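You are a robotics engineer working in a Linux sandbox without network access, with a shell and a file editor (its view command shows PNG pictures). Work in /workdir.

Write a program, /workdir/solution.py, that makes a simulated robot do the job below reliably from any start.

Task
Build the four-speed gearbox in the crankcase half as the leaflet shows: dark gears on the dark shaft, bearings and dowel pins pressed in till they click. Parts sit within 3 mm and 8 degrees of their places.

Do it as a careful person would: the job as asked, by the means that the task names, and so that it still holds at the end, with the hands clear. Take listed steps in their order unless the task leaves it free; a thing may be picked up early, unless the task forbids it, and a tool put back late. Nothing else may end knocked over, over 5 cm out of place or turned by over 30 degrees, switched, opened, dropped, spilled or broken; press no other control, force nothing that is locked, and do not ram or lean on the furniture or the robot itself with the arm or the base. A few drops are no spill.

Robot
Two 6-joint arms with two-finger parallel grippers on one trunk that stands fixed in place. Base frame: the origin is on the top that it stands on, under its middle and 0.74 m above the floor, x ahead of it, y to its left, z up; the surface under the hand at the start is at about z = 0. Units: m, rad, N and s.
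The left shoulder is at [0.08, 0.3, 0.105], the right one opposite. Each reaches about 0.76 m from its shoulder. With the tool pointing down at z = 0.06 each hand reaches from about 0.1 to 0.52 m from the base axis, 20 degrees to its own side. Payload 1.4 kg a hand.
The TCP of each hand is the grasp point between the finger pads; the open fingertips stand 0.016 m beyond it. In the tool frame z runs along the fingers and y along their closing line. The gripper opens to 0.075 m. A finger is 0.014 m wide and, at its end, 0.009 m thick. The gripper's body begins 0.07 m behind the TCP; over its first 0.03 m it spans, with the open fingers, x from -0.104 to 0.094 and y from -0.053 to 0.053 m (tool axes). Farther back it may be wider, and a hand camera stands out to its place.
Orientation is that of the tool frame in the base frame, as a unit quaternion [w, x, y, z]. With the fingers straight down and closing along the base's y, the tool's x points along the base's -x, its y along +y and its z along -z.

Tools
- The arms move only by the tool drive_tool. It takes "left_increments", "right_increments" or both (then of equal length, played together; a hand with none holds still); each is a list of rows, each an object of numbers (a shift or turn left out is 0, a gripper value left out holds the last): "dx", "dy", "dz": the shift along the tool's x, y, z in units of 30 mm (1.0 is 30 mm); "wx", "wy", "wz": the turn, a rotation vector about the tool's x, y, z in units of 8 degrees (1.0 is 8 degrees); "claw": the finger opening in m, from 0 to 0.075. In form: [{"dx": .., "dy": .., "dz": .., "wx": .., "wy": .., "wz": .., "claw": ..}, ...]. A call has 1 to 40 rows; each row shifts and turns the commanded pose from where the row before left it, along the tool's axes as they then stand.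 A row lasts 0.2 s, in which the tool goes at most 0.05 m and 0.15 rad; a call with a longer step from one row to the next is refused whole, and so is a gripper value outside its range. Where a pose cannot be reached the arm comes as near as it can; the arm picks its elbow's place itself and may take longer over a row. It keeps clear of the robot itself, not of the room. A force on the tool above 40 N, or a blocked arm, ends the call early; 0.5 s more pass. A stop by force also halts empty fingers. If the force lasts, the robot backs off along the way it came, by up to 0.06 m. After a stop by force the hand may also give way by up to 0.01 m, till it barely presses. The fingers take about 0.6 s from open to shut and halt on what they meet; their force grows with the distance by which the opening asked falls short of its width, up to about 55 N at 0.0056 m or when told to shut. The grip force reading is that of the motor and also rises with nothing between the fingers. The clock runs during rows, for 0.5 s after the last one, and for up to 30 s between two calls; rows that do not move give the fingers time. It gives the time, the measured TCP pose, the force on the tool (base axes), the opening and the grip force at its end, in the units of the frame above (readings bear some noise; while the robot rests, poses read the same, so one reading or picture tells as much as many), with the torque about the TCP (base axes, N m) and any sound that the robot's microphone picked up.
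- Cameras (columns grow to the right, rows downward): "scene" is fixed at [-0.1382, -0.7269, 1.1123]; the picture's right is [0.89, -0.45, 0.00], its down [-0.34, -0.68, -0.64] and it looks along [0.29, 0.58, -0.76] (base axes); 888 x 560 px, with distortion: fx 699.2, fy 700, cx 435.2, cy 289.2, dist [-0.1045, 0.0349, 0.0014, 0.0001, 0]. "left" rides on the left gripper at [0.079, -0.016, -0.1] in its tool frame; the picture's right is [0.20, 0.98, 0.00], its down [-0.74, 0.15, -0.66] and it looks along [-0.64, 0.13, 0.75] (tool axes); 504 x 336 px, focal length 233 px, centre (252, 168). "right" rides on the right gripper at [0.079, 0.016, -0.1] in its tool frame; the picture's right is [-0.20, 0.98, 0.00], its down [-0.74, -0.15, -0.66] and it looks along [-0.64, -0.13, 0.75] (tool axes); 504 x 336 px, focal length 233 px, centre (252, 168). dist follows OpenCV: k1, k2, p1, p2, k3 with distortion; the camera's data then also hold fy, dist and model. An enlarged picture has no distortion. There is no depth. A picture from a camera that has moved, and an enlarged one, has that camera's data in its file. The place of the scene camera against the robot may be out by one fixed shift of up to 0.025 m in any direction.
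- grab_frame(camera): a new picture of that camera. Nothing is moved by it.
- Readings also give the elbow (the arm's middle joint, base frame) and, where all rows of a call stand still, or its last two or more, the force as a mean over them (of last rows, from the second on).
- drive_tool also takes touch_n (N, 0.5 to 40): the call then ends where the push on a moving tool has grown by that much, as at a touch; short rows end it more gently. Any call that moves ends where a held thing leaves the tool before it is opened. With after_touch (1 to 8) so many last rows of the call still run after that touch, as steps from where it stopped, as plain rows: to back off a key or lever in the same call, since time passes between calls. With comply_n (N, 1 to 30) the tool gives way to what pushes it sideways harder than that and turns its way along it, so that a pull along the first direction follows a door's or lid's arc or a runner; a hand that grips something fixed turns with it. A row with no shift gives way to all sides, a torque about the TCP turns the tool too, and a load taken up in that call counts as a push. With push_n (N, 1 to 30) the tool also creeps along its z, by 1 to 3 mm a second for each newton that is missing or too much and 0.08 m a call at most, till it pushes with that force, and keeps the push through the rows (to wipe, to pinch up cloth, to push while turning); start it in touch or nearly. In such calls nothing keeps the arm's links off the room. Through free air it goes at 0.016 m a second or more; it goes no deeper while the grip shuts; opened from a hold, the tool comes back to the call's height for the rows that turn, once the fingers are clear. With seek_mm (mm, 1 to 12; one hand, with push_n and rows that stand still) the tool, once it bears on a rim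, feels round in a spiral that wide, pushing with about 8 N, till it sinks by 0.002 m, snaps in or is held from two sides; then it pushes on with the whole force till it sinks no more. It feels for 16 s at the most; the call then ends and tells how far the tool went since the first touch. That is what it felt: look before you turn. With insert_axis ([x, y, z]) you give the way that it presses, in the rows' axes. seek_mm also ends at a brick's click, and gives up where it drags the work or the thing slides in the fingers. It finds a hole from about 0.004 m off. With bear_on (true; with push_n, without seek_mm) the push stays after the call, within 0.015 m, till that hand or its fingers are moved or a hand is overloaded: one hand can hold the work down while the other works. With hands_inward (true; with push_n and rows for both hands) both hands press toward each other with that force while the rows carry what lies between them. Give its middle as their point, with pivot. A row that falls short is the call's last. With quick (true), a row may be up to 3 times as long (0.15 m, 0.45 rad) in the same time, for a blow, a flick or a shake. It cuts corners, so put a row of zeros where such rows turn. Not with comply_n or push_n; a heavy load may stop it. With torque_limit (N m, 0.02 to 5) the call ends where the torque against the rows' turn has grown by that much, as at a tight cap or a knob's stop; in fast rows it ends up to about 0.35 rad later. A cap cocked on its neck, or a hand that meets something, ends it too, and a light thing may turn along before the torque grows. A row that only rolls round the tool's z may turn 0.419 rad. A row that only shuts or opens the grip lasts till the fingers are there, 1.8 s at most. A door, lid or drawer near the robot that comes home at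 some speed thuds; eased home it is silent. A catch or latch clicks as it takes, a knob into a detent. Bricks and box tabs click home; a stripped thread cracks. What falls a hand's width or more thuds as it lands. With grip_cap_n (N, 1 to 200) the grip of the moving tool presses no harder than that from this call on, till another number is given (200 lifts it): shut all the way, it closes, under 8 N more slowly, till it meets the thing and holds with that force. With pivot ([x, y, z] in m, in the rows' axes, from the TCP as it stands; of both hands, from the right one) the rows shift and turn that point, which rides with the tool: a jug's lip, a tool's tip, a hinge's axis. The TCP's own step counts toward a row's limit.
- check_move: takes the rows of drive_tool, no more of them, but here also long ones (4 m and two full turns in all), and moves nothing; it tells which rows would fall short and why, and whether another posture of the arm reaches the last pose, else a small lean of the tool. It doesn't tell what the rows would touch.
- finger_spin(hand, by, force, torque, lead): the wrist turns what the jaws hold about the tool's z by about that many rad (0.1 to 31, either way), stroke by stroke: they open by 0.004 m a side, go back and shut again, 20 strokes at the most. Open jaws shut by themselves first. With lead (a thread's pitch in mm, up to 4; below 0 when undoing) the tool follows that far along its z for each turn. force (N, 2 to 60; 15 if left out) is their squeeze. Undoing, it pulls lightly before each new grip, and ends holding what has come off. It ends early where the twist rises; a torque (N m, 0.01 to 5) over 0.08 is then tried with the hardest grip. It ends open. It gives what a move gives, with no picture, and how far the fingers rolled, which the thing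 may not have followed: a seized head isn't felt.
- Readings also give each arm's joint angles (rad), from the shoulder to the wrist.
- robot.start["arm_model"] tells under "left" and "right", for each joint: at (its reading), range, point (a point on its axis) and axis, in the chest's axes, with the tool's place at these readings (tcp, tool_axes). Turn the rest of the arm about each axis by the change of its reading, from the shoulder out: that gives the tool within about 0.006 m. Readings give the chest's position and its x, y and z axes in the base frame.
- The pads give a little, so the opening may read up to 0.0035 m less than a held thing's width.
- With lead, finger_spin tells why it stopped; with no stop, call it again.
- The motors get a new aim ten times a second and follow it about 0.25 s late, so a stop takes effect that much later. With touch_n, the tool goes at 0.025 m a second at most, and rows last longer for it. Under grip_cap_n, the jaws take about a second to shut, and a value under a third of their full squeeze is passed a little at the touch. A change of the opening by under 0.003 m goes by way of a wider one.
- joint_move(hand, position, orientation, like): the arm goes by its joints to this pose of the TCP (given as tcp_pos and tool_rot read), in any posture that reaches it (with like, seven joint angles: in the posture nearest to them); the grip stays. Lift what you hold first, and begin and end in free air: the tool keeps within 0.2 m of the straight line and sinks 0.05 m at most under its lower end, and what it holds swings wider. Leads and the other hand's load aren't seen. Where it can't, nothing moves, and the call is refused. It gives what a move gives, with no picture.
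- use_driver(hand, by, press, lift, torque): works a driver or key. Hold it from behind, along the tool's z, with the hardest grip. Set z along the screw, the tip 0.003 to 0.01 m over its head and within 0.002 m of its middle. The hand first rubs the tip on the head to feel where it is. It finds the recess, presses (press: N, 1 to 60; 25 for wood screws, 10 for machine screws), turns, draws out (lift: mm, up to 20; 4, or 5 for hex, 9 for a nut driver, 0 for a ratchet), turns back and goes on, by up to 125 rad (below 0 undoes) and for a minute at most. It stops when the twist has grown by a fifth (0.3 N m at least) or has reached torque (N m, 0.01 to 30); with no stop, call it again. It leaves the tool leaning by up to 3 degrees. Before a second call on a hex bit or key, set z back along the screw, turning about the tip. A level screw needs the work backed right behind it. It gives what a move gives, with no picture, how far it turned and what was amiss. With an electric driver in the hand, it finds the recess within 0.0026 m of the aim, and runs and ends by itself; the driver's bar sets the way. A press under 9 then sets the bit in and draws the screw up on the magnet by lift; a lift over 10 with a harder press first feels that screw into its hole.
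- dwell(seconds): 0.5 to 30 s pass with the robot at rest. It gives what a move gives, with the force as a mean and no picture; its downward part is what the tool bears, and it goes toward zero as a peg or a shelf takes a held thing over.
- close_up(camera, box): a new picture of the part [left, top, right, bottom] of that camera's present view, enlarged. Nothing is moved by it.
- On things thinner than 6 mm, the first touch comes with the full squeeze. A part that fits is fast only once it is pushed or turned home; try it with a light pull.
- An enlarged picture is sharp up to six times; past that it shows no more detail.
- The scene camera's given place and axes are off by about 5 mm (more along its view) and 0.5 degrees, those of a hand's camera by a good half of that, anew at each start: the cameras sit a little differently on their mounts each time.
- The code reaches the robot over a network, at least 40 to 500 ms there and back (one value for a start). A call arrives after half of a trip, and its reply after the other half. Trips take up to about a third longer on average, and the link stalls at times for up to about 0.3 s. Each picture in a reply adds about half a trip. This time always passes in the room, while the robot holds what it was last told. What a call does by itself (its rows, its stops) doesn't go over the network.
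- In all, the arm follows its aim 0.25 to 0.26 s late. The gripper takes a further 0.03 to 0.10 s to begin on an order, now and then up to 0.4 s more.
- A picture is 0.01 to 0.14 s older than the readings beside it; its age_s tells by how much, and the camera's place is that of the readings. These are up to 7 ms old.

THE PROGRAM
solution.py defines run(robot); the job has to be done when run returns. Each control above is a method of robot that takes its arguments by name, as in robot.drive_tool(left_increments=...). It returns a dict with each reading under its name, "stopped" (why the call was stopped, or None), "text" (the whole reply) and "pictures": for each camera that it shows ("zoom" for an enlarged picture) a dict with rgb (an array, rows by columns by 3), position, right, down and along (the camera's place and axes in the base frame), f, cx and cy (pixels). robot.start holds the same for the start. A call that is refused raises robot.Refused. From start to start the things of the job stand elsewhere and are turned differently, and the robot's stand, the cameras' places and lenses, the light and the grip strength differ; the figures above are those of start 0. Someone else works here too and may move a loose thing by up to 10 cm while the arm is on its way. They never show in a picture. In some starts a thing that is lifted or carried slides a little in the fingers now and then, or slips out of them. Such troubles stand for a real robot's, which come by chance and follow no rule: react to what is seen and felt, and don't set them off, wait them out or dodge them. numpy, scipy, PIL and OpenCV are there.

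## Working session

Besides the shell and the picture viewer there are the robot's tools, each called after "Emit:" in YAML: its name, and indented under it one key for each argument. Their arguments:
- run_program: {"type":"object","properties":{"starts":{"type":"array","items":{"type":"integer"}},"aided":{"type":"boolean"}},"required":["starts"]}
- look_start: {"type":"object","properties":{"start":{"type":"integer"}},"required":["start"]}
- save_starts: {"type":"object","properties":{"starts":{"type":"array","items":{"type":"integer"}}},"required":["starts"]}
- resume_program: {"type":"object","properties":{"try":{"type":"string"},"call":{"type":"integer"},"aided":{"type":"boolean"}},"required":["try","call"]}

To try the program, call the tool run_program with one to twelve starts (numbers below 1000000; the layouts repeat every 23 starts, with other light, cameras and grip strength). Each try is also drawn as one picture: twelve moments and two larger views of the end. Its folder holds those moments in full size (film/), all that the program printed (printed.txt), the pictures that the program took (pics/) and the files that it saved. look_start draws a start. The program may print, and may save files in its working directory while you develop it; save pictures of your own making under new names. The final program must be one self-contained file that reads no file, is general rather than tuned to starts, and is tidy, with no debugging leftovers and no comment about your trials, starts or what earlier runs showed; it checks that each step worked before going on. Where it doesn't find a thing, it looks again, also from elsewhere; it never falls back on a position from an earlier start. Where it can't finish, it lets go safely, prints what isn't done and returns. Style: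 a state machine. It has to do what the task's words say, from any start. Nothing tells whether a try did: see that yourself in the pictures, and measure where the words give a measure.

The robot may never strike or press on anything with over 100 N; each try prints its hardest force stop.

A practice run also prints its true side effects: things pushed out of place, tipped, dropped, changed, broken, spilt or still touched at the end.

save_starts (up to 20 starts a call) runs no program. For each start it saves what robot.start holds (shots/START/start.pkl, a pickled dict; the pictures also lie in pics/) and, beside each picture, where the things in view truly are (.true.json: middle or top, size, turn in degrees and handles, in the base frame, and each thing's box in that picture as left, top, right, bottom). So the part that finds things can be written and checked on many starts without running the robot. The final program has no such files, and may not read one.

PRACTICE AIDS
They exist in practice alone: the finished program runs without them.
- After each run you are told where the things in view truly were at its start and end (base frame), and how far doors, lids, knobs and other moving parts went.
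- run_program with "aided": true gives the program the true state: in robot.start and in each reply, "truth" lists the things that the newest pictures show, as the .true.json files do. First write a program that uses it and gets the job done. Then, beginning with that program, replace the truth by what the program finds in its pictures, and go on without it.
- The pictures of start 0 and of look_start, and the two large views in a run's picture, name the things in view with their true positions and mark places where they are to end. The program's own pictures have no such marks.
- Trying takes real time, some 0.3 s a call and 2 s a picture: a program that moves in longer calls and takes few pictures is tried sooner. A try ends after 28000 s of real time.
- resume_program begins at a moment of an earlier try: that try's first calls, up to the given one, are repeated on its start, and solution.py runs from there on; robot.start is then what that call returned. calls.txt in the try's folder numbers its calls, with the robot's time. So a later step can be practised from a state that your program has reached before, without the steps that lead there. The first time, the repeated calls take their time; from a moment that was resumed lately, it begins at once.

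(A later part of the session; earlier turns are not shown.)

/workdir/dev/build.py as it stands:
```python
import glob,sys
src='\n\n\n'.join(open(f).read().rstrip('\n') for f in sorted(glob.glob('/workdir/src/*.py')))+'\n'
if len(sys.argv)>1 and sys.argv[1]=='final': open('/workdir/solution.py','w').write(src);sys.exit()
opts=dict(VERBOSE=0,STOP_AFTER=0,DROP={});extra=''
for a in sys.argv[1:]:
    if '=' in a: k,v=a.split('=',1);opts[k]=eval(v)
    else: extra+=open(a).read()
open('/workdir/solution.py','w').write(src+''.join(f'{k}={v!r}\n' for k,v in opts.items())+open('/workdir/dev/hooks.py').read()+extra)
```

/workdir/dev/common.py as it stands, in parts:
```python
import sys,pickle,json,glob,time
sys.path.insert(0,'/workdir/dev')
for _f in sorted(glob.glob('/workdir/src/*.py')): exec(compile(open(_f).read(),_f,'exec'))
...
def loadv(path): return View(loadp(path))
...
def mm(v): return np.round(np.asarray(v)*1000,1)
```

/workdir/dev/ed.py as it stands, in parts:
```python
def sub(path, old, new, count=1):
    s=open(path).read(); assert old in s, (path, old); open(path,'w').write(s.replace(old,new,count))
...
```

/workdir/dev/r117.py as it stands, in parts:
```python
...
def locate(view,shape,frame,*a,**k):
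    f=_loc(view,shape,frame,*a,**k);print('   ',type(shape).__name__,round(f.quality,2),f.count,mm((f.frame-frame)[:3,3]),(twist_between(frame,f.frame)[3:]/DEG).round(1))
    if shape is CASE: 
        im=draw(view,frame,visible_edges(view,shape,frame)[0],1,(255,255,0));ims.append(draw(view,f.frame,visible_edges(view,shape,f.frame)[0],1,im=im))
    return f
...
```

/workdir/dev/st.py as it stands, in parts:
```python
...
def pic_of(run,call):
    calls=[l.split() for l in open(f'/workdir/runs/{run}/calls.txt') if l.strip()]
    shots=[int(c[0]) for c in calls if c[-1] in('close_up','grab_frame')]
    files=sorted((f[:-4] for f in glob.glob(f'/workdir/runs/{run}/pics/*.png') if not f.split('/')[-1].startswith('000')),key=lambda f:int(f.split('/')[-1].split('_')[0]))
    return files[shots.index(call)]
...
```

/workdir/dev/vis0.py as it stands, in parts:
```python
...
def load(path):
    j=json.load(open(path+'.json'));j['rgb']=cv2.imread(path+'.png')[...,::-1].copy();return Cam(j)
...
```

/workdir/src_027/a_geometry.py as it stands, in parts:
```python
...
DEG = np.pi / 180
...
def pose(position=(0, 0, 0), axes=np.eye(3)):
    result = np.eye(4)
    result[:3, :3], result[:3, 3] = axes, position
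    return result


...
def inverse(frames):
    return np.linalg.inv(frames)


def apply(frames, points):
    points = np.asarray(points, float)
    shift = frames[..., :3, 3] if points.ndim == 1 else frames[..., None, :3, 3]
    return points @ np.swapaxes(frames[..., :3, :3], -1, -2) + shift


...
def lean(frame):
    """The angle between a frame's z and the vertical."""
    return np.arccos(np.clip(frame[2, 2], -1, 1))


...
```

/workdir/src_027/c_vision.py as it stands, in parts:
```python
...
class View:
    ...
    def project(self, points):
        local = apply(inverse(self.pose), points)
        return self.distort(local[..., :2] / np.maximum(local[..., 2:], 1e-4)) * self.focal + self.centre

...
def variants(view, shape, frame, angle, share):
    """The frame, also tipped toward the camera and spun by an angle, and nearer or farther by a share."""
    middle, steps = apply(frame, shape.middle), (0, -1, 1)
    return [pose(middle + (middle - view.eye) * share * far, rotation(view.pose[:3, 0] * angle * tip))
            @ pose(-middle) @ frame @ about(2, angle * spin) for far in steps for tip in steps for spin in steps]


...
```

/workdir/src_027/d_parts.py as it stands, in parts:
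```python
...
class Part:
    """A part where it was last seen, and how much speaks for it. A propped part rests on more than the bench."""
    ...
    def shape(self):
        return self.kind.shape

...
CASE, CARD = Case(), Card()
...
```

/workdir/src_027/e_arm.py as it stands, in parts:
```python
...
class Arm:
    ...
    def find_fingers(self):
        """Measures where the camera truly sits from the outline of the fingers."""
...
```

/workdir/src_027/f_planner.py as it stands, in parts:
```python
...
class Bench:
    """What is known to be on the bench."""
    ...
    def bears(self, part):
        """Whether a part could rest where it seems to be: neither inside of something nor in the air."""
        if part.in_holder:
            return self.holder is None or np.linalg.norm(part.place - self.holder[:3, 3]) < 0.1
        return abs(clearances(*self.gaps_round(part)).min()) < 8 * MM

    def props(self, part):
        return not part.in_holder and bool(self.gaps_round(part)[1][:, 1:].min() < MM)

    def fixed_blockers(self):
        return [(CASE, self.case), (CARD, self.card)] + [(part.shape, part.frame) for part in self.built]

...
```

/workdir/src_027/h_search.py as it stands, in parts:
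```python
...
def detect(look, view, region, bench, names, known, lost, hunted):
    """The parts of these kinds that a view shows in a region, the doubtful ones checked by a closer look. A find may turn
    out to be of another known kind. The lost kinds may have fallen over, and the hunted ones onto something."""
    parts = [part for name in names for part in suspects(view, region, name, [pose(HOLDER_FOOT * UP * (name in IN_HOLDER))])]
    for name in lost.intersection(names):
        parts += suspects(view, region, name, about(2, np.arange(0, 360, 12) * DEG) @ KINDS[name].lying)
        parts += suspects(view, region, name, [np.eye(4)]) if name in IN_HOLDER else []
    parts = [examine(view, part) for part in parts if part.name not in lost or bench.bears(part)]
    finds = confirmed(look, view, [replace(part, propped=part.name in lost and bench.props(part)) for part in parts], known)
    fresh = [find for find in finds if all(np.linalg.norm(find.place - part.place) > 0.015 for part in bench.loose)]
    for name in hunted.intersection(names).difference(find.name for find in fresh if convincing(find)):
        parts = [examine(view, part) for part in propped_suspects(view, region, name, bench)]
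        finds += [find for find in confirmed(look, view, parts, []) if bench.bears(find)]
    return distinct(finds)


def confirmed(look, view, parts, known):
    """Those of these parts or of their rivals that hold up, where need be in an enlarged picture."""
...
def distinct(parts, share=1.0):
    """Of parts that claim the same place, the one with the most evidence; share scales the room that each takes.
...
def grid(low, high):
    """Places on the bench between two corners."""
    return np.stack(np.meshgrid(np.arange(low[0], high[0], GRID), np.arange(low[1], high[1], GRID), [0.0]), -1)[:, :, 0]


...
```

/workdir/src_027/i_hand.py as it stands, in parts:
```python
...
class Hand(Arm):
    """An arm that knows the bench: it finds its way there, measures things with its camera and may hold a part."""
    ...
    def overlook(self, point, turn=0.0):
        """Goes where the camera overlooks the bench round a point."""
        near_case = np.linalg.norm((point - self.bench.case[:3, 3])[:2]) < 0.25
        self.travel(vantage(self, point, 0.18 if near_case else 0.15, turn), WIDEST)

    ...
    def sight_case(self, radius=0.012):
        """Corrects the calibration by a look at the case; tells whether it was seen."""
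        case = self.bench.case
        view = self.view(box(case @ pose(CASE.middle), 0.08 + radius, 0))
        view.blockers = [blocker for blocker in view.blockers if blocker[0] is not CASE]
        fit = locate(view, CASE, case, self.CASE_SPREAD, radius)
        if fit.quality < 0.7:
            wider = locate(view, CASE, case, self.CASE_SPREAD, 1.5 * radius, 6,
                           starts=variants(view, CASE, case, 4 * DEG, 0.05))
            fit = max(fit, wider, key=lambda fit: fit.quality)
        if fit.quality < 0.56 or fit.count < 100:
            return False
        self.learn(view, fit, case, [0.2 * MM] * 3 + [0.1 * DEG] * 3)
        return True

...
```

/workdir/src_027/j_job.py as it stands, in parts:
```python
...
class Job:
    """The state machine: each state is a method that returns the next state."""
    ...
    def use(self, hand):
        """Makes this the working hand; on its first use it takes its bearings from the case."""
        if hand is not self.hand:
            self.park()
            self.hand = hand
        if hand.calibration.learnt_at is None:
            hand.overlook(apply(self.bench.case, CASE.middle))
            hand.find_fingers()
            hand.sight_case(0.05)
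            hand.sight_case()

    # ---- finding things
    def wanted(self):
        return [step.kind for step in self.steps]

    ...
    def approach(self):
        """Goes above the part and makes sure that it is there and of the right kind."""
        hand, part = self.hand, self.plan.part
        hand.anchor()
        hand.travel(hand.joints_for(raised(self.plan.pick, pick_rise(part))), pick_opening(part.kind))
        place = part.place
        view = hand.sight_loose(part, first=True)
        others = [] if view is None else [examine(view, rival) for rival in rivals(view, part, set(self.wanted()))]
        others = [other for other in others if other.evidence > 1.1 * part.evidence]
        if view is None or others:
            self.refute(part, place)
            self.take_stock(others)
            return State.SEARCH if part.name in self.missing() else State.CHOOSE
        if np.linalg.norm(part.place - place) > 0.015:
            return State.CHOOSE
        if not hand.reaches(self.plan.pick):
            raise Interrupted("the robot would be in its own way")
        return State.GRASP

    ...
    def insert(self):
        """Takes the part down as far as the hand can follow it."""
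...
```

View /tmp/mo.png

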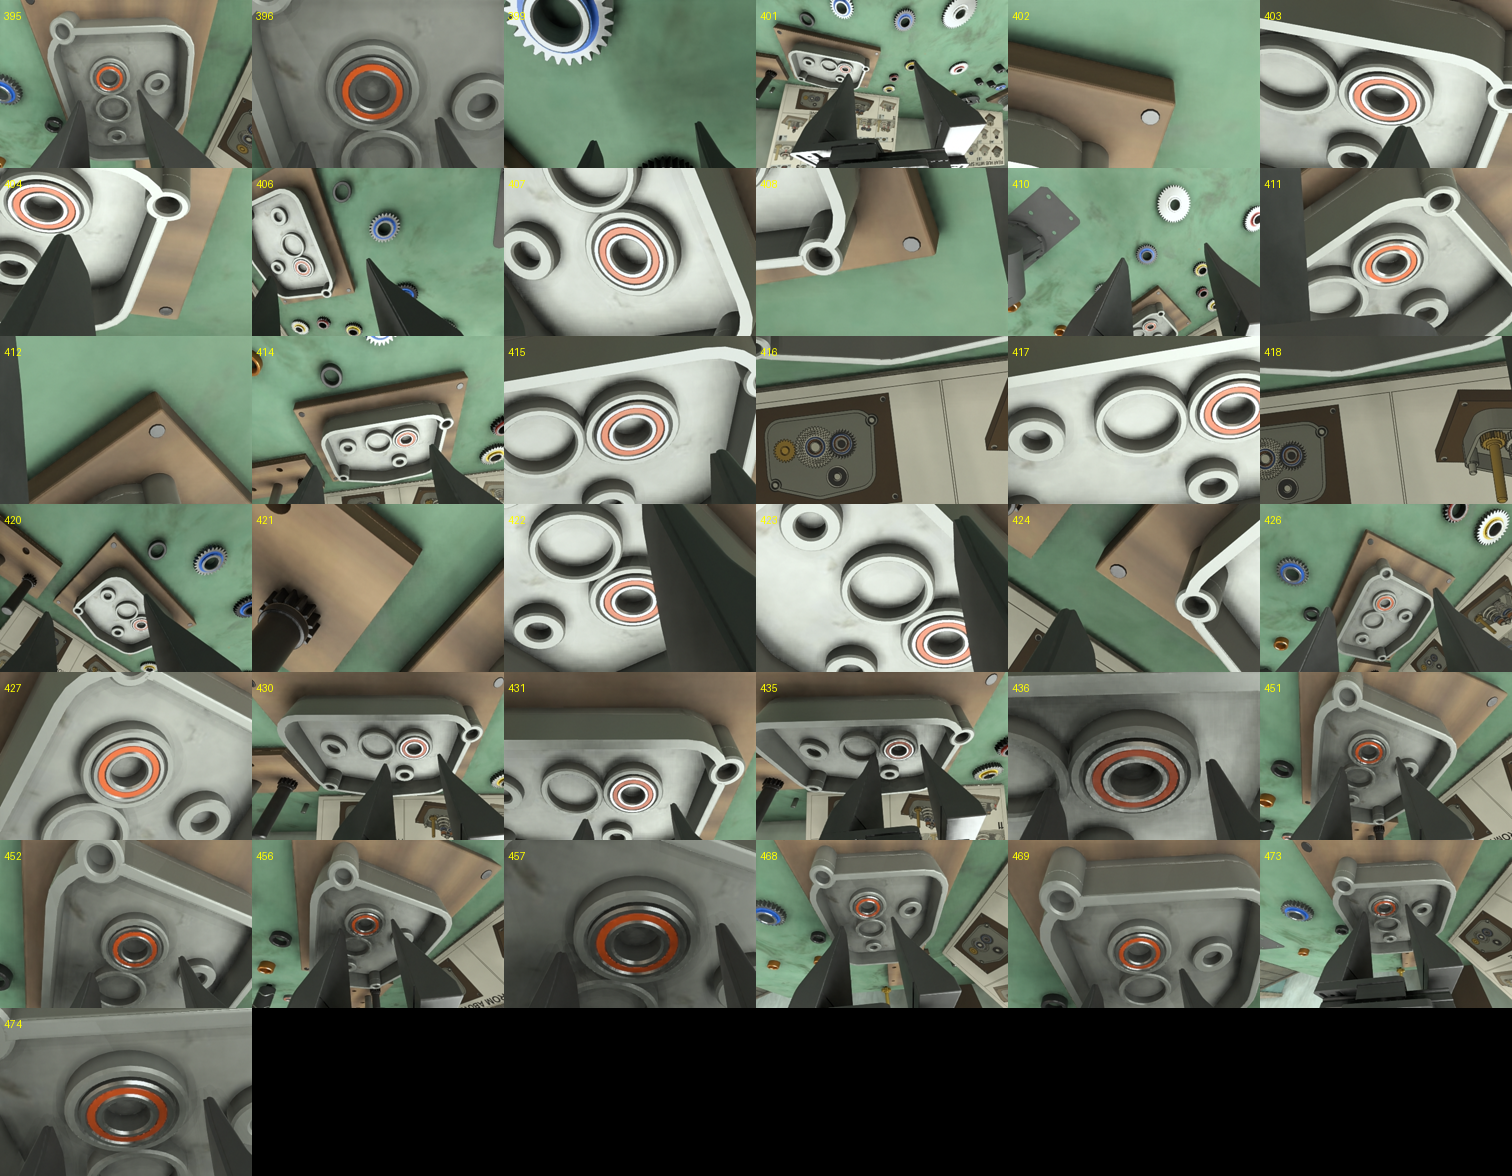

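```bash
cd /workdir; cat > /tmp/fix.py <<'EOF'
import sys;sys.path.insert(0,'/workdir/dev')
from ed import *
sub('src/i_hand.py','''        """Corrects the calibration by a look at the case; tells whether it was seen."""
''','''        """Corrects the calibration by a look at the case; tells whether it was seen. Before the first bearings are
        taken, the case may seem so far off that the fit has to work its way there in stages."""
''')
sub('src/i_hand.py','''        if fit.quality < 0.7:
            wider = locate(view, CASE, case, self.CASE_SPREAD, 1.5 * radius, 6,
                           starts=variants(view, CASE, case, 4 * DEG, 0.05))
            fit = max(fit, wider, key=lambda fit: fit.quality)
''','''        for stage in range(3 if self.calibration.learnt_at is None else 1):
            if fit.quality < 0.7:
                guess = fit.frame if stage else case
                wider = locate(view, CASE, guess, self.CASE_SPREAD, 1.5 * radius, 6,
                               starts=variants(view, CASE, guess, 4 * DEG, 0.05))
                fit = max(fit, wider, key=lambda fit: fit.quality)
''')
sub('src/j_job.py','''        """Makes this the working hand; on its first use it takes its bearings from the case."""
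''','''        """Makes this the working hand; on its first use it takes its bearings from the case, from one side or another."""
''')
sub('src/j_job.py','''        if hand.calibration.learnt_at is None:
            hand.overlook(apply(self.bench.case, CASE.middle))
            hand.find_fingers()
            hand.sight_case(0.05)
            hand.sight_case()
''','''        for turn in (0, 0.6, -0.6):
            if hand.calibration.learnt_at is None:
                hand.overlook(apply(self.bench.case, CASE.middle), turn)
                hand.find_fingers()
                hand.sight_case(0.05)
                hand.sight_case()
''')
sub('src/f_planner.py','''    def props(self, part):
''','''    def built_in(self, find):
        """Whether a find is merely a part of that kind that is already in the case."""
        return any(part.name == find.name and np.linalg.norm(part.place - find.place) < 0.01 for part in self.built)

    def props(self, part):
''')
sub('src/h_search.py','''    fresh = [find for find in finds if all(np.linalg.norm(find.place - part.place) > 0.015 for part in bench.loose)]
''','''    fresh = [find for find in finds if not bench.built_in(find)
             and all(np.linalg.norm(find.place - part.place) > 0.015 for part in bench.loose)]
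''')
sub('src/h_search.py','''        finds += [find for find in confirmed(look, view, parts, []) if bench.bears(find)]
    return distinct(finds)
''','''        finds += [find for find in confirmed(look, view, parts, []) if bench.bears(find)]
    return distinct([find for find in finds if not bench.built_in(find)])
''')
sub('src/j_job.py','''        if view is None or others:
''','''        if view is None or others or self.bench.built_in(part):
''')
EOF
python3 /tmp/fix.py; head -20 dev/common.py; cd dev; cat > r117c.py <<'EOF'
from st import *
run='027_start117'
class R: start=pickle.load(open('/workdir/shots/117/start.pkl','rb'))
job=Job(R());b=job.bench;b.case=pose([.3767,-.2956,0]);b.card=b.case@pose([.185,0,0])
b.built=[Part('bearing',b.case@job.steps.pop(0).spot)]
print('built',mm(b.built[0].place))
real=Bench.built_in
for first,zooms in ((401,[402,403,404]),(406,[407,408]),(414,[415,416,417,418]),(426,[427]),(430,[431])):
  v=loadv(pic_of(run,first))
  fit=locate(v,CASE,b.case,Hand.CASE_SPREAD,0.04,6,starts=variants(v,CASE,b.case,4*DEG,0.05))
  fit=max(fit,locate(v,CASE,fit.frame,Hand.CASE_SPREAD,0.04,6,starts=variants(v,CASE,fit.frame,4*DEG,0.05)),key=lambda f:f.quality);fix=b.case@inverse(fit.frame)
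  def prep(v): v.pose=fix@v.pose;v.blockers=b.fixed_blockers();return v
  v=prep(v);Z=[prep(loadv(pic_of(run,z))) for z in zooms]
  def look(points):
      m=np.mean(points,0);ok=[z for z in Z if np.abs(z.project(m)-z.size/2).max()<110]
      return ok[0] if ok else v
  for err in ([0,0,0],[0,0,.004],[.003,.002,.003]):
    for w in [v]+Z: w.pose=pose(err)@w.pose
    mid=b.case[:3,3]
    for f in (lambda s,x:False,real):
        Bench.built_in=f
        finds=detect(look,v,grid(mid-.18,mid+.18),b,['bearing'],set(job.wanted()),{'bearing'},{'bearing'})
        print(first,err,'old' if f is not real else 'new','case q',round(fit.quality,2),[(f.name,mm(apply(f.frame,f.shape.middle)),round(f.evidence),f.propped,round(lean(f.frame)/DEG)) for f in finds])
        if not finds: break
    for w in [v]+Z: w.pose=pose(-np.array(err))@w.pose
EOF
(OMP_NUM_THREADS=1 python3 r117.py &  time OMP_NUM_THREADS=1 timeout 200 python3 r117c.py; wait)
```

```text
import sys,pickle,json,glob,time
sys.path.insert(0,'/workdir/dev')
for _f in sorted(glob.glob('/workdir/src/*.py')): exec(compile(open(_f).read(),_f,'exec'))
np.set_printoptions(precision=2,suppress=True,linewidth=170)
from mont import mont
def loadp(path):
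    j=json.load(open(path+'.json'));j['rgb']=cv2.imread(path+'.png')[...,::-1].copy();return j
def loadv(path): return View(loadp(path))
def draw(v,F,P,up=1,col=(255,0,255),im=None):
    if im is None: im=cv2.resize(np.clip(v.rgb[...,::-1],0,255).astype(np.uint8),None,fx=up,fy=up,interpolation=cv2.INTER_CUBIC)
    for u in (v.project(apply(F,P))+.5)*up-.5:
        if abs(u).max()<5000: cv2.circle(im,(int(u[0]*8),int(u[1]*8)),6,col,-1,cv2.LINE_AA,3)
    return im
TRUE={'shaft bearing':'bearing','dark main shaft':'main shaft','bright counter shaft':'counter shaft','kick starter shaft':'kick shaft','white-ringed bright gear':'white bright gear',
'red-ringed bright gear':'red bright gear','red-ringed dark gear':'red dark gear','yellow-ringed bright gear':'yellow bright gear','yellow-ringed dark gear':'yellow dark gear',
'blue-ringed bright gear':'blue bright gear','blue-ringed dark gear':'blue dark gear','spacer ring':'spacer ring','bronze bush':'bronze bush','shift drum':'shift drum','dowel pin':'dowel pin'}
def mm(v): return np.round(np.asarray(v)*1000,1)
True True case [ 376.7 -295.6    0. ] 0.007959408836829092 card [ 522.3 -226.2    0. ]
    Fingers 0.77 284 [ 1.7 -0.4 -3.3] [-0.  -0.1 -0.1]
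    Case 0.47 962 [-29.8  -4.1 -27.9] [-0.3  1.2  2.3]
    Case 0.53 957 [-38.2  -5.4 -17.8] [0.1 3.9 3.1]
    Case 0.76 933 [-2.6  1.2  4.1] [-1.   3.5 -1.8]
True
    Case 0.78 933 [-0.3 -0.   0.2] [0.  0.2 0.1]
True
    Case 0.76 935 [ 0.2 -0.1  0.3] [-0. -0. -0.]
True
    Case 0.79 935 [-0.2 -0.   0.2] [-0.   0.1  0. ]
True
built [ 376.7 -255.1    0. ]
401 [0, 0, 0] old case q 0.68 []
401 [0, 0, 0.004] old case q 0.68 [('bearing', array([ 370.9, -255. ,   40.8]), 79, True, 3)]
401 [0, 0, 0.004] new case q 0.68 []
401 [0.003, 0.002, 0.003] old case q 0.68 []
406 [0, 0, 0] old case q 0.74 []
406 [0, 0, 0.004] old case q 0.74 [('bearing', array([ 376.6, -255.1,   35.8]), 152, True, 0)]
406 [0, 0, 0.004] new case q 0.74 []
406 [0.003, 0.002, 0.003] old case q 0.74 [('bearing', array([ 372.9, -256.7,   45.3]), 88, True, 4)]
406 [0.003, 0.002, 0.003] new case q 0.74 []
414 [0, 0, 0] old case q 0.75 [('bearing', array([ 369.9, -256.1,   38.8]), 79, True, 2)]
414 [0, 0, 0] new case q 0.75 []
414 [0, 0, 0.004] old case q 0.75 []
414 [0.003, 0.002, 0.003] old case q 0.75 []
426 [0, 0, 0] old case q 0.77 []
426 [0, 0, 0.004] old case q 0.77 []
426 [0.003, 0.002, 0.003] old case q 0.77 []
430 [0, 0, 0] old case q 0.7 []
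430 [0, 0, 0.004] old case q 0.7 []
430 [0.003, 0.002, 0.003] old case q 0.7 []
real	1m59.960s
user	2m1.482s
sys	0m0.248s
```

```bash
cd /workdir; python3 dev/build.py final; (OMP_NUM_THREADS=1 python3 dev/mock.py 2 2>&1 | tail -3 &  OMP_NUM_THREADS=1 python3 dev/mock.py 9 2>&1 | tail -3; wait); python3 -m pyflakes solution.py 2>&1 | head; awk 'length>128' solution.py | wc -l; diff solution.py src_027/final_027.txt; mkdir -p src_028; cp src/*.py src_028/; cp solution.py src_028/final_028.txt
```

```text
left 0 t 712.1000000000141 real 38
left 6 t 783.3000000000324 real 43
python3.13: No module named pyflakes
3
1224,1227d1223
<     def built_in(self, find):
<         """Whether a find is merely a part of that kind that is already in the case."""
<         return any(part.name == find.name and np.linalg.norm(part.place - find.place) < 0.01 for part in self.built)
< 
1739,1740c1735
<     fresh = [find for find in finds if not bench.built_in(find)
<              and all(np.linalg.norm(find.place - part.place) > 0.015 for part in bench.loose)]
---
>     fresh = [find for find in finds if all(np.linalg.norm(find.place - part.place) > 0.015 for part in bench.loose)]
1744c1739
<     return distinct([find for find in finds if not bench.built_in(find)])
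---
>     return distinct(finds)
1945,1946c1940
<         """Corrects the calibration by a look at the case; tells whether it was seen. Before the first bearings are
<         taken, the case may seem so far off that the fit has to work its way there in stages."""
---
>         """Corrects the calibration by a look at the case; tells whether it was seen."""
1951,1956c1945,1948
<         for stage in range(3 if self.calibration.learnt_at is None else 1):
<             if fit.quality < 0.7:
<                 guess = fit.frame if stage else case
<                 wider = locate(view, CASE, guess, self.CASE_SPREAD, 1.5 * radius, 6,
<                                starts=variants(view, CASE, guess, 4 * DEG, 0.05))
<                 fit = max(fit, wider, key=lambda fit: fit.quality)
---
>         if fit.quality < 0.7:
>             wider = locate(view, CASE, case, self.CASE_SPREAD, 1.5 * radius, 6,
>                            starts=variants(view, CASE, case, 4 * DEG, 0.05))
>             fit = max(fit, wider, key=lambda fit: fit.quality)
2126c2118
<         """Makes this the working hand; on its first use it takes its bearings from the case, from one side or another."""
---
>         """Makes this the working hand; on its first use it takes its bearings from the case."""
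2130,2135c2122,2126
<         for turn in (0, 0.6, -0.6):
<             if hand.calibration.learnt_at is None:
<                 hand.overlook(apply(self.bench.case, CASE.middle), turn)
<                 hand.find_fingers()
<                 hand.sight_case(0.05)
<                 hand.sight_case()
---
>         if hand.calibration.learnt_at is None:
>             hand.overlook(apply(self.bench.case, CASE.middle))
>             hand.find_fingers()
>             hand.sight_case(0.05)
>             hand.sight_case()
2289c2280
<         if view is None or others or self.bench.built_in(part):
---
>         if view is None or others:
```

```bash
cd /workdir; cat dev/mock.py; (OMP_NUM_THREADS=1 python3 dev/mock.py 2 > /tmp/m2.txt 2>&1 &  OMP_NUM_THREADS=1 python3 dev/mock.py 9 > /tmp/m9.txt 2>&1; wait); tail -n 25 /tmp/m2.txt | cut -c1-200; echo; tail -n 25 /tmp/m9.txt | cut -c1-200
```

```text
"""Offline logic test: perfect arm, perfect vision."""
import os,sys,glob,json,pickle
i=int(sys.argv[1]);os.makedirs(f'/tmp/mock{i}',exist_ok=True);os.chdir(f'/tmp/mock{i}')
for _f in sorted(glob.glob('/workdir/src/*.py')): exec(compile(open(_f).read(),_f,'exec'))
start=pickle.load(open(f'/workdir/shots/{i}/start.pkl','rb'));cases=pickle.load(open('/workdir/dev/cases.pkl','rb'))
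def _fit(v,shape,frame,*a,**k): return Fit(frame.copy(),.9,400,np.diag([1e8]*3+[1e5]*3))
locate=refine=_fit
def slide(v,s,f,*a,**k): return [(1,f)]
VERBOSE=0;STOP_AFTER=0;DROP={}
exec(compile(open('/workdir/dev/hooks.py').read(),'hooks','exec'))
def overlay(*a): pass
things={}
for f in glob.glob(f'/workdir/shots/{i}/pics/*.true.json'):
    for t in json.load(open(f))['things']: things[t['name'],tuple(t['centre'])]=t
for f in glob.glob(f'/workdir/runs/005_start{i}/known.json'):
    for t in json.load(open(f)): things[t['name'],tuple(t['centre'])]=t
P=[Part(TRUE.get(t['name'],t['name']),pose([*t['centre'][:2],t['foot_top_z'][0]]),100,10 if 'main' in t['name'] else 50) for t in things.values() if TRUE.get(t['name'],t['name']) in KINDS]
rng=np.random.default_rng(i);C=pose([*cases[i][:2,3],0]) if i<12 else pose([.36,-.398 if i==18 else -.298 if 12<i<17 else .102,0])
for t in things.values():
    if t['tilt']>45 and t['name'] in KINDS:
        p=next(p for p in P if p.name==t['name']);f=about(2,np.radians(t['yaw']+float(sys.argv[2]) if len(sys.argv)>2 else t['yaw']))@p.kind.lying
        p.frame=pose((t['centre']-apply(f,p.shape.middle))*[1,1,0])@f
for n in KINDS:
    while sum(p.name==n for p in P)<sum(s.kind==n for s in leaflet_steps()):
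        x=np.array([rng.uniform(.12,C[0,3]+.13),C[1,3]+rng.uniform(-.4,.4)])
        if min(np.linalg.norm(p.place[:2]-x) for p in P)>.06 and abs(x-C[:2,3]).max()>.14 and np.hypot(x[0]-.06,abs(x[1])-.3)>.13 and abs(x-[C[0,3]+.08,C[1,3]-.28]).max()>.13: P.append(Part(n,pose([*x,0]),100))
if os.environ.get('PUT'):
    n,x,y=os.environ['PUT'].split(',');next(p for p in P if p.name==n).frame=pose([float(x),float(y),0])
def fc(s): s.bench.case=C;return True
def fk(s): s.bench.card=C@pose([.162 if i==2 else .185,.05*(i==2),0]);return True
Lookout.find_case=fc;Lookout.find_card=fk;detect=lambda l,v,g,b,names,k,lost,h:[p for p in P if p.name in names];rivals=lambda *a:[]
DB=np.array([5,19,15,14,11,10])*1e-3
class Robot:
    class Refused(Exception): pass
    def __init__(s):
        s.start=start;s.t=0;s.T={};s.w={h:.075 for h in('left','right')};s.mount={};s.q={}
        for h in s.w:
            w,x,y,z=start[h+'_tool_rot'];s.T[h]=pose(start[h+'_tcp_pos'],Rotation.from_quat([x,y,z,w]).as_matrix());s.mount[h]=inverse(s.T[h])@View(start['pictures'][h]).pose
            s.q[h]=solve(1 if h=='left' else -1,s.T[h])
    def real(s,h): return links(1 if h=='left' else -1,s.q[h])[-1]
    def drive_tool(s,**k):
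        for h in s.w:
            rows=k.get(h+'_increments',[]);assert len(rows)<=40
            for r in rows:
                t=np.array([r.get(a,0) for a in("dx","dy","dz","wx","wy","wz")])*np.repeat([.03,8*DEG],3)
                assert np.linalg.norm(t[:3])<=.05 and np.linalg.norm(t[3:])<=.15
                s.T[h]=nudged(s.T[h],t);s.t+=.2;q=solve(1 if h=='left' else -1,s.T[h])
                if joint_room(q)<-.03: L('  MOCK limit',q)
                s.q[h]=np.clip(s.q[h],q-DB,q+DB)
                if 'claw' in r:
                    j=_now['job'];s.w[h]=max(r['claw'],j.plan.part.kind.width if len(rows)==1 and j.plan else 0)
                    s.z=1
        s.t+=.5;rep=dict(**({'heard':'snap'} if len(rows)==4 or len(k.get('left_increments',[]))==4 else {}),time_s=s.t,stopped=None,text='',pictures={})
        for h in s.w:
            T=s.real(h);x,y,z,w=Rotation.from_matrix(T[:3,:3]).as_quat()
            rep.update({h+'_tcp_pos':T[:3,3],h+'_tool_rot':[w,x,y,z],h+'_gripper_width':s.w[h],h+'_wrist_force':[0,0,0],h+'_wrist_torque':[0,0,0],h+'_grasp_force':0,h+'_joint angles':np.insert(s.q[h],2,0)})
        return rep
    def check_move(s,**k): return dict(text='every row')
    def joint_move(s,hand,position,orientation,like): s.T[hand]=s.real(hand);return s.drive_tool(left_increments=[{}])
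    def grab_frame(s,camera,box=None):
        p=dict(start['pictures'][camera]);s.t+=.4
        if camera!='scene':
            T=s.real(camera)@s.mount[camera];p.update(position=T[:3,3],right=T[:3,0],down=T[:3,1],along=T[:3,2])
        return dict(pictures={camera:p,'zoom':p},stopped=None)
    close_up=grab_frame
run(Robot())
left 0 t 712.1000000000141 real 39

left 6 t 783.3000000000324 real 45
```

```bash
cd /workdir; ls -la /tmp/mock9 | head -30; tail -n 40 /tmp/mock9/log.txt | cut -c1-220; sed 's#/workdir/src/\*.py#/workdir/src_027/*.py#; s#/tmp/mock{i}#/tmp/mockold{i}#g' dev/mock.py > dev/mock_old.py; ls src_027; (OMP_NUM_THREADS=1 python3 dev/mock_old.py 9 2>&1 | tail -3 & OMP_NUM_THREADS=1 python3 dev/mock.py 0 2>&1 | tail -3 | sed 's/^/new0: /'; wait)
```

```text
total 516
drwxr-xr-x  3 agent agent   4096 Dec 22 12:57 .
drwxrwxrwt 21 root  root    4096 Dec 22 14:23 ..
-rw-r--r--  1 agent agent  32098 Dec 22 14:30 log.txt
drwxr-xr-x  2 agent agent   4096 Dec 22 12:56 ov
-rw-r--r--  1 agent agent 111663 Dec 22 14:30 rec.pkl
-rw-r--r--  1 agent agent  15905 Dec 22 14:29 state00.pkl
-rw-r--r--  1 agent agent  16154 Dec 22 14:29 state01.pkl
-rw-r--r--  1 agent agent  16165 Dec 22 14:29 state02.pkl
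-rw-r--r--  1 agent agent  16179 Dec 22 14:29 state03.pkl
-rw-r--r--  1 agent agent  16422 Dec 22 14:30 state04.pkl
-rw-r--r--  1 agent agent  16428 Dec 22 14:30 state05.pkl
-rw-r--r--  1 agent agent  16433 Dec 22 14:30 state06.pkl
-rw-r--r--  1 agent agent  16439 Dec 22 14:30 state07.pkl
-rw-r--r--  1 agent agent  16440 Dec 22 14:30 state08.pkl
-rw-r--r--  1 agent agent  16447 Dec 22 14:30 state09.pkl
-rw-r--r--  1 agent agent  16454 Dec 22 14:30 state10.pkl
-rw-r--r--  1 agent agent  16461 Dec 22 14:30 state11.pkl
-rw-r--r--  1 agent agent  16468 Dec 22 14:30 state12.pkl
-rw-r--r--  1 agent agent  16475 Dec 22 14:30 state13.pkl
-rw-r--r--  1 agent agent  16318 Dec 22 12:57 state14.pkl
-rw-r--r--  1 agent agent  16325 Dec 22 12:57 state15.pkl
-rw-r--r--  1 agent agent  16333 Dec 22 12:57 state16.pkl
-rw-r--r--  1 agent agent  16339 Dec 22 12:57 state17.pkl
-rw-r--r--  1 agent agent  16342 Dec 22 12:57 state18.pkl
-rw-r--r--  1 agent agent  16346 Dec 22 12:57 state19.pkl
 408  509.0 CHOOSE ('spacer ring', 'counter')
 408  509.0 SEARCH 
 410  513.5   lost spacer ring []
 410  513.5   case [376.2 105.8   0. ] card [561.2 105.8   0. ] missing []
 410  513.5    spacer ring [376. 146.] 360; bronze bush [237. -90.] 100; bronze bush [ 224. -297.] 100; shift drum [ 186. -139.] 100; dowel pin [ 347. -218.] 100; dowel pin [516.  91.] 100
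 410  513.5 CHOOSE ('spacer ring', 'counter')
 410  513.5   plan left  cost 9.0 tilt 20.0 spin -84.0 from [376.2 146.3] 
 410  513.5 APPROACH 
 413  518.9   fit spacer ring q0.90 n400 d [0. 0. 0.] [ 0. -0.  0.] at [376.2 146.3  95. ] z [0. 0.]
 413  518.9    
 413  518.9 SEARCH 
 415  523.4   lost spacer ring []
 415  523.4   case [376.2 105.8   0. ] card [561.2 105.8   0. ] missing []
 415  523.4    spacer ring [376. 146.] 360; bronze bush [237. -90.] 100; bronze bush [ 224. -297.] 100; shift drum [ 186. -139.] 100; dowel pin [ 347. -218.] 100; dowel pin [516.  91.] 100
 415  523.4 CHOOSE ('spacer ring', 'counter')
 415  523.4   plan left  cost 9.0 tilt 20.0 spin -84.0 from [376.2 146.3] 
 415  523.4 APPROACH 
 418  528.6   fit spacer ring q0.90 n400 d [0. 0. 0.] [0. 0. 0.] at [376.2 146.3  95. ] z [-0. -0.]
 418  528.6    
 418  528.6 SEARCH 
 420  533.1   lost spacer ring []
 420  533.1   case [376.2 105.8   0. ] card [561.2 105.8   0. ] missing []
 420  533.1    spacer ring [476.  23.] 100; bronze bush [237. -90.] 100; bronze bush [ 224. -297.] 100; shift drum [ 186. -139.] 100; dowel pin [ 347. -218.] 100; dowel pin [516.  91.] 100
 420  533.1 CHOOSE ('spacer ring', 'counter')
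 420  533.1   plan left  cost inf tilt -46.0 spin -180.0 from [476.  23.] 
 420  533.1 CHOOSE ('spacer ring', 'counter')
 420  533.1 SEARCH 
 538  779.0   lost spacer ring []
 538  779.0   case [376.2 105.8   0. ] card [561.2 105.8   0. ] missing ['spacer ring']
 538  779.0    bronze bush [237. -90.] 100; bronze bush [ 224. -297.] 100; shift drum [ 186. -139.] 100; dowel pin [ 347. -218.] 100; dowel pin [516.  91.] 100
 538  779.0 RETIRE 
 539  783.3 Not done: spacer ring (counter) is not in place.
Not done: bronze bush (main) is not in place.
Not done: bronze bush (counter) is not in place.
Not done: shift drum (drum) is not in place.
Not done: dowel pin (near pin) is not in place.
Not done: dowel pin (far pin) is not in place.

 539  783.3 calib left [-0.   3.9  0.1  0.  -0.  -0. ] [ 5.  23.5 15.  14.  11.  10. ] [ 0.  0.  0. -0.  0.  0.  0. -0.  0. -0.  0. -0.  0.] [-0.  0.  0.] [-0.  0. -0.]
 539  783.3 calib right [-0.   9.9 -0.1  0.1 -0.2 -0.1] [ 5.  20.  15.1 14.  10.8  9.9] [-0.  0. -0. -0. -0. -0. -0. -0. -0. -0. -0. -0.  0.] [-0.  0.  0.] [-0. -0. -0.]
a_geometry.py
b_shapes.py
c_vision.py
d_parts.py
e_arm.py
f_planner.py
final_027.txt
g_choice.py
h_search.py
i_hand.py
j_job.py
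new0: left 0 t 715.2000000000127 real 44
left 0 t 732.1000000000167 real 57
```

```bash
cd /workdir; grep -n "spacer ring', 'counter'" -A3 /tmp/mockold9/log.txt | head -40 | cut -c1-200; sed 's#C=pose(\[\*cases\[i\]\[:2,3\],0\]) if i<12 else #C=#; s#/tmp/mock{i}#/tmp/mocktrue{i}#g' dev/mock.py > dev/mock_true.py; grep -n "C=pose" dev/mock_true.py; OMP_NUM_THREADS=1 python3 dev/mock_true.py 9 2>&1 | tail -3
```

```text
493: 408  509.0 CHOOSE ('spacer ring', 'counter')
494- 408  509.0   plan left  cost inf tilt -46.0 spin -180.0 from [476.  23.] 
495: 408  509.0 CHOOSE ('spacer ring', 'counter')
496- 408  509.0 SEARCH 
497- 410  513.5   lost spacer ring []
498- 410  513.5   case [376.2 105.8   0. ] card [561.2 105.8   0. ] missing []
--
500: 410  513.5 CHOOSE ('spacer ring', 'counter')
501- 410  513.5   plan left  cost 9.0 tilt 20.0 spin -84.0 from [376.2 146.3] 
502- 410  513.5 APPROACH 
503- 413  518.9   fit spacer ring q0.90 n400 d [0. 0. 0.] [ 0. -0.  0.] at [376.2 146.3  95. ] z [0. 0.]
18:rng=np.random.default_rng(i);C=pose([.36,-.398 if i==18 else -.298 if 12<i<17 else .102,0])
left 0 t 741.3000000000177 real 55
```

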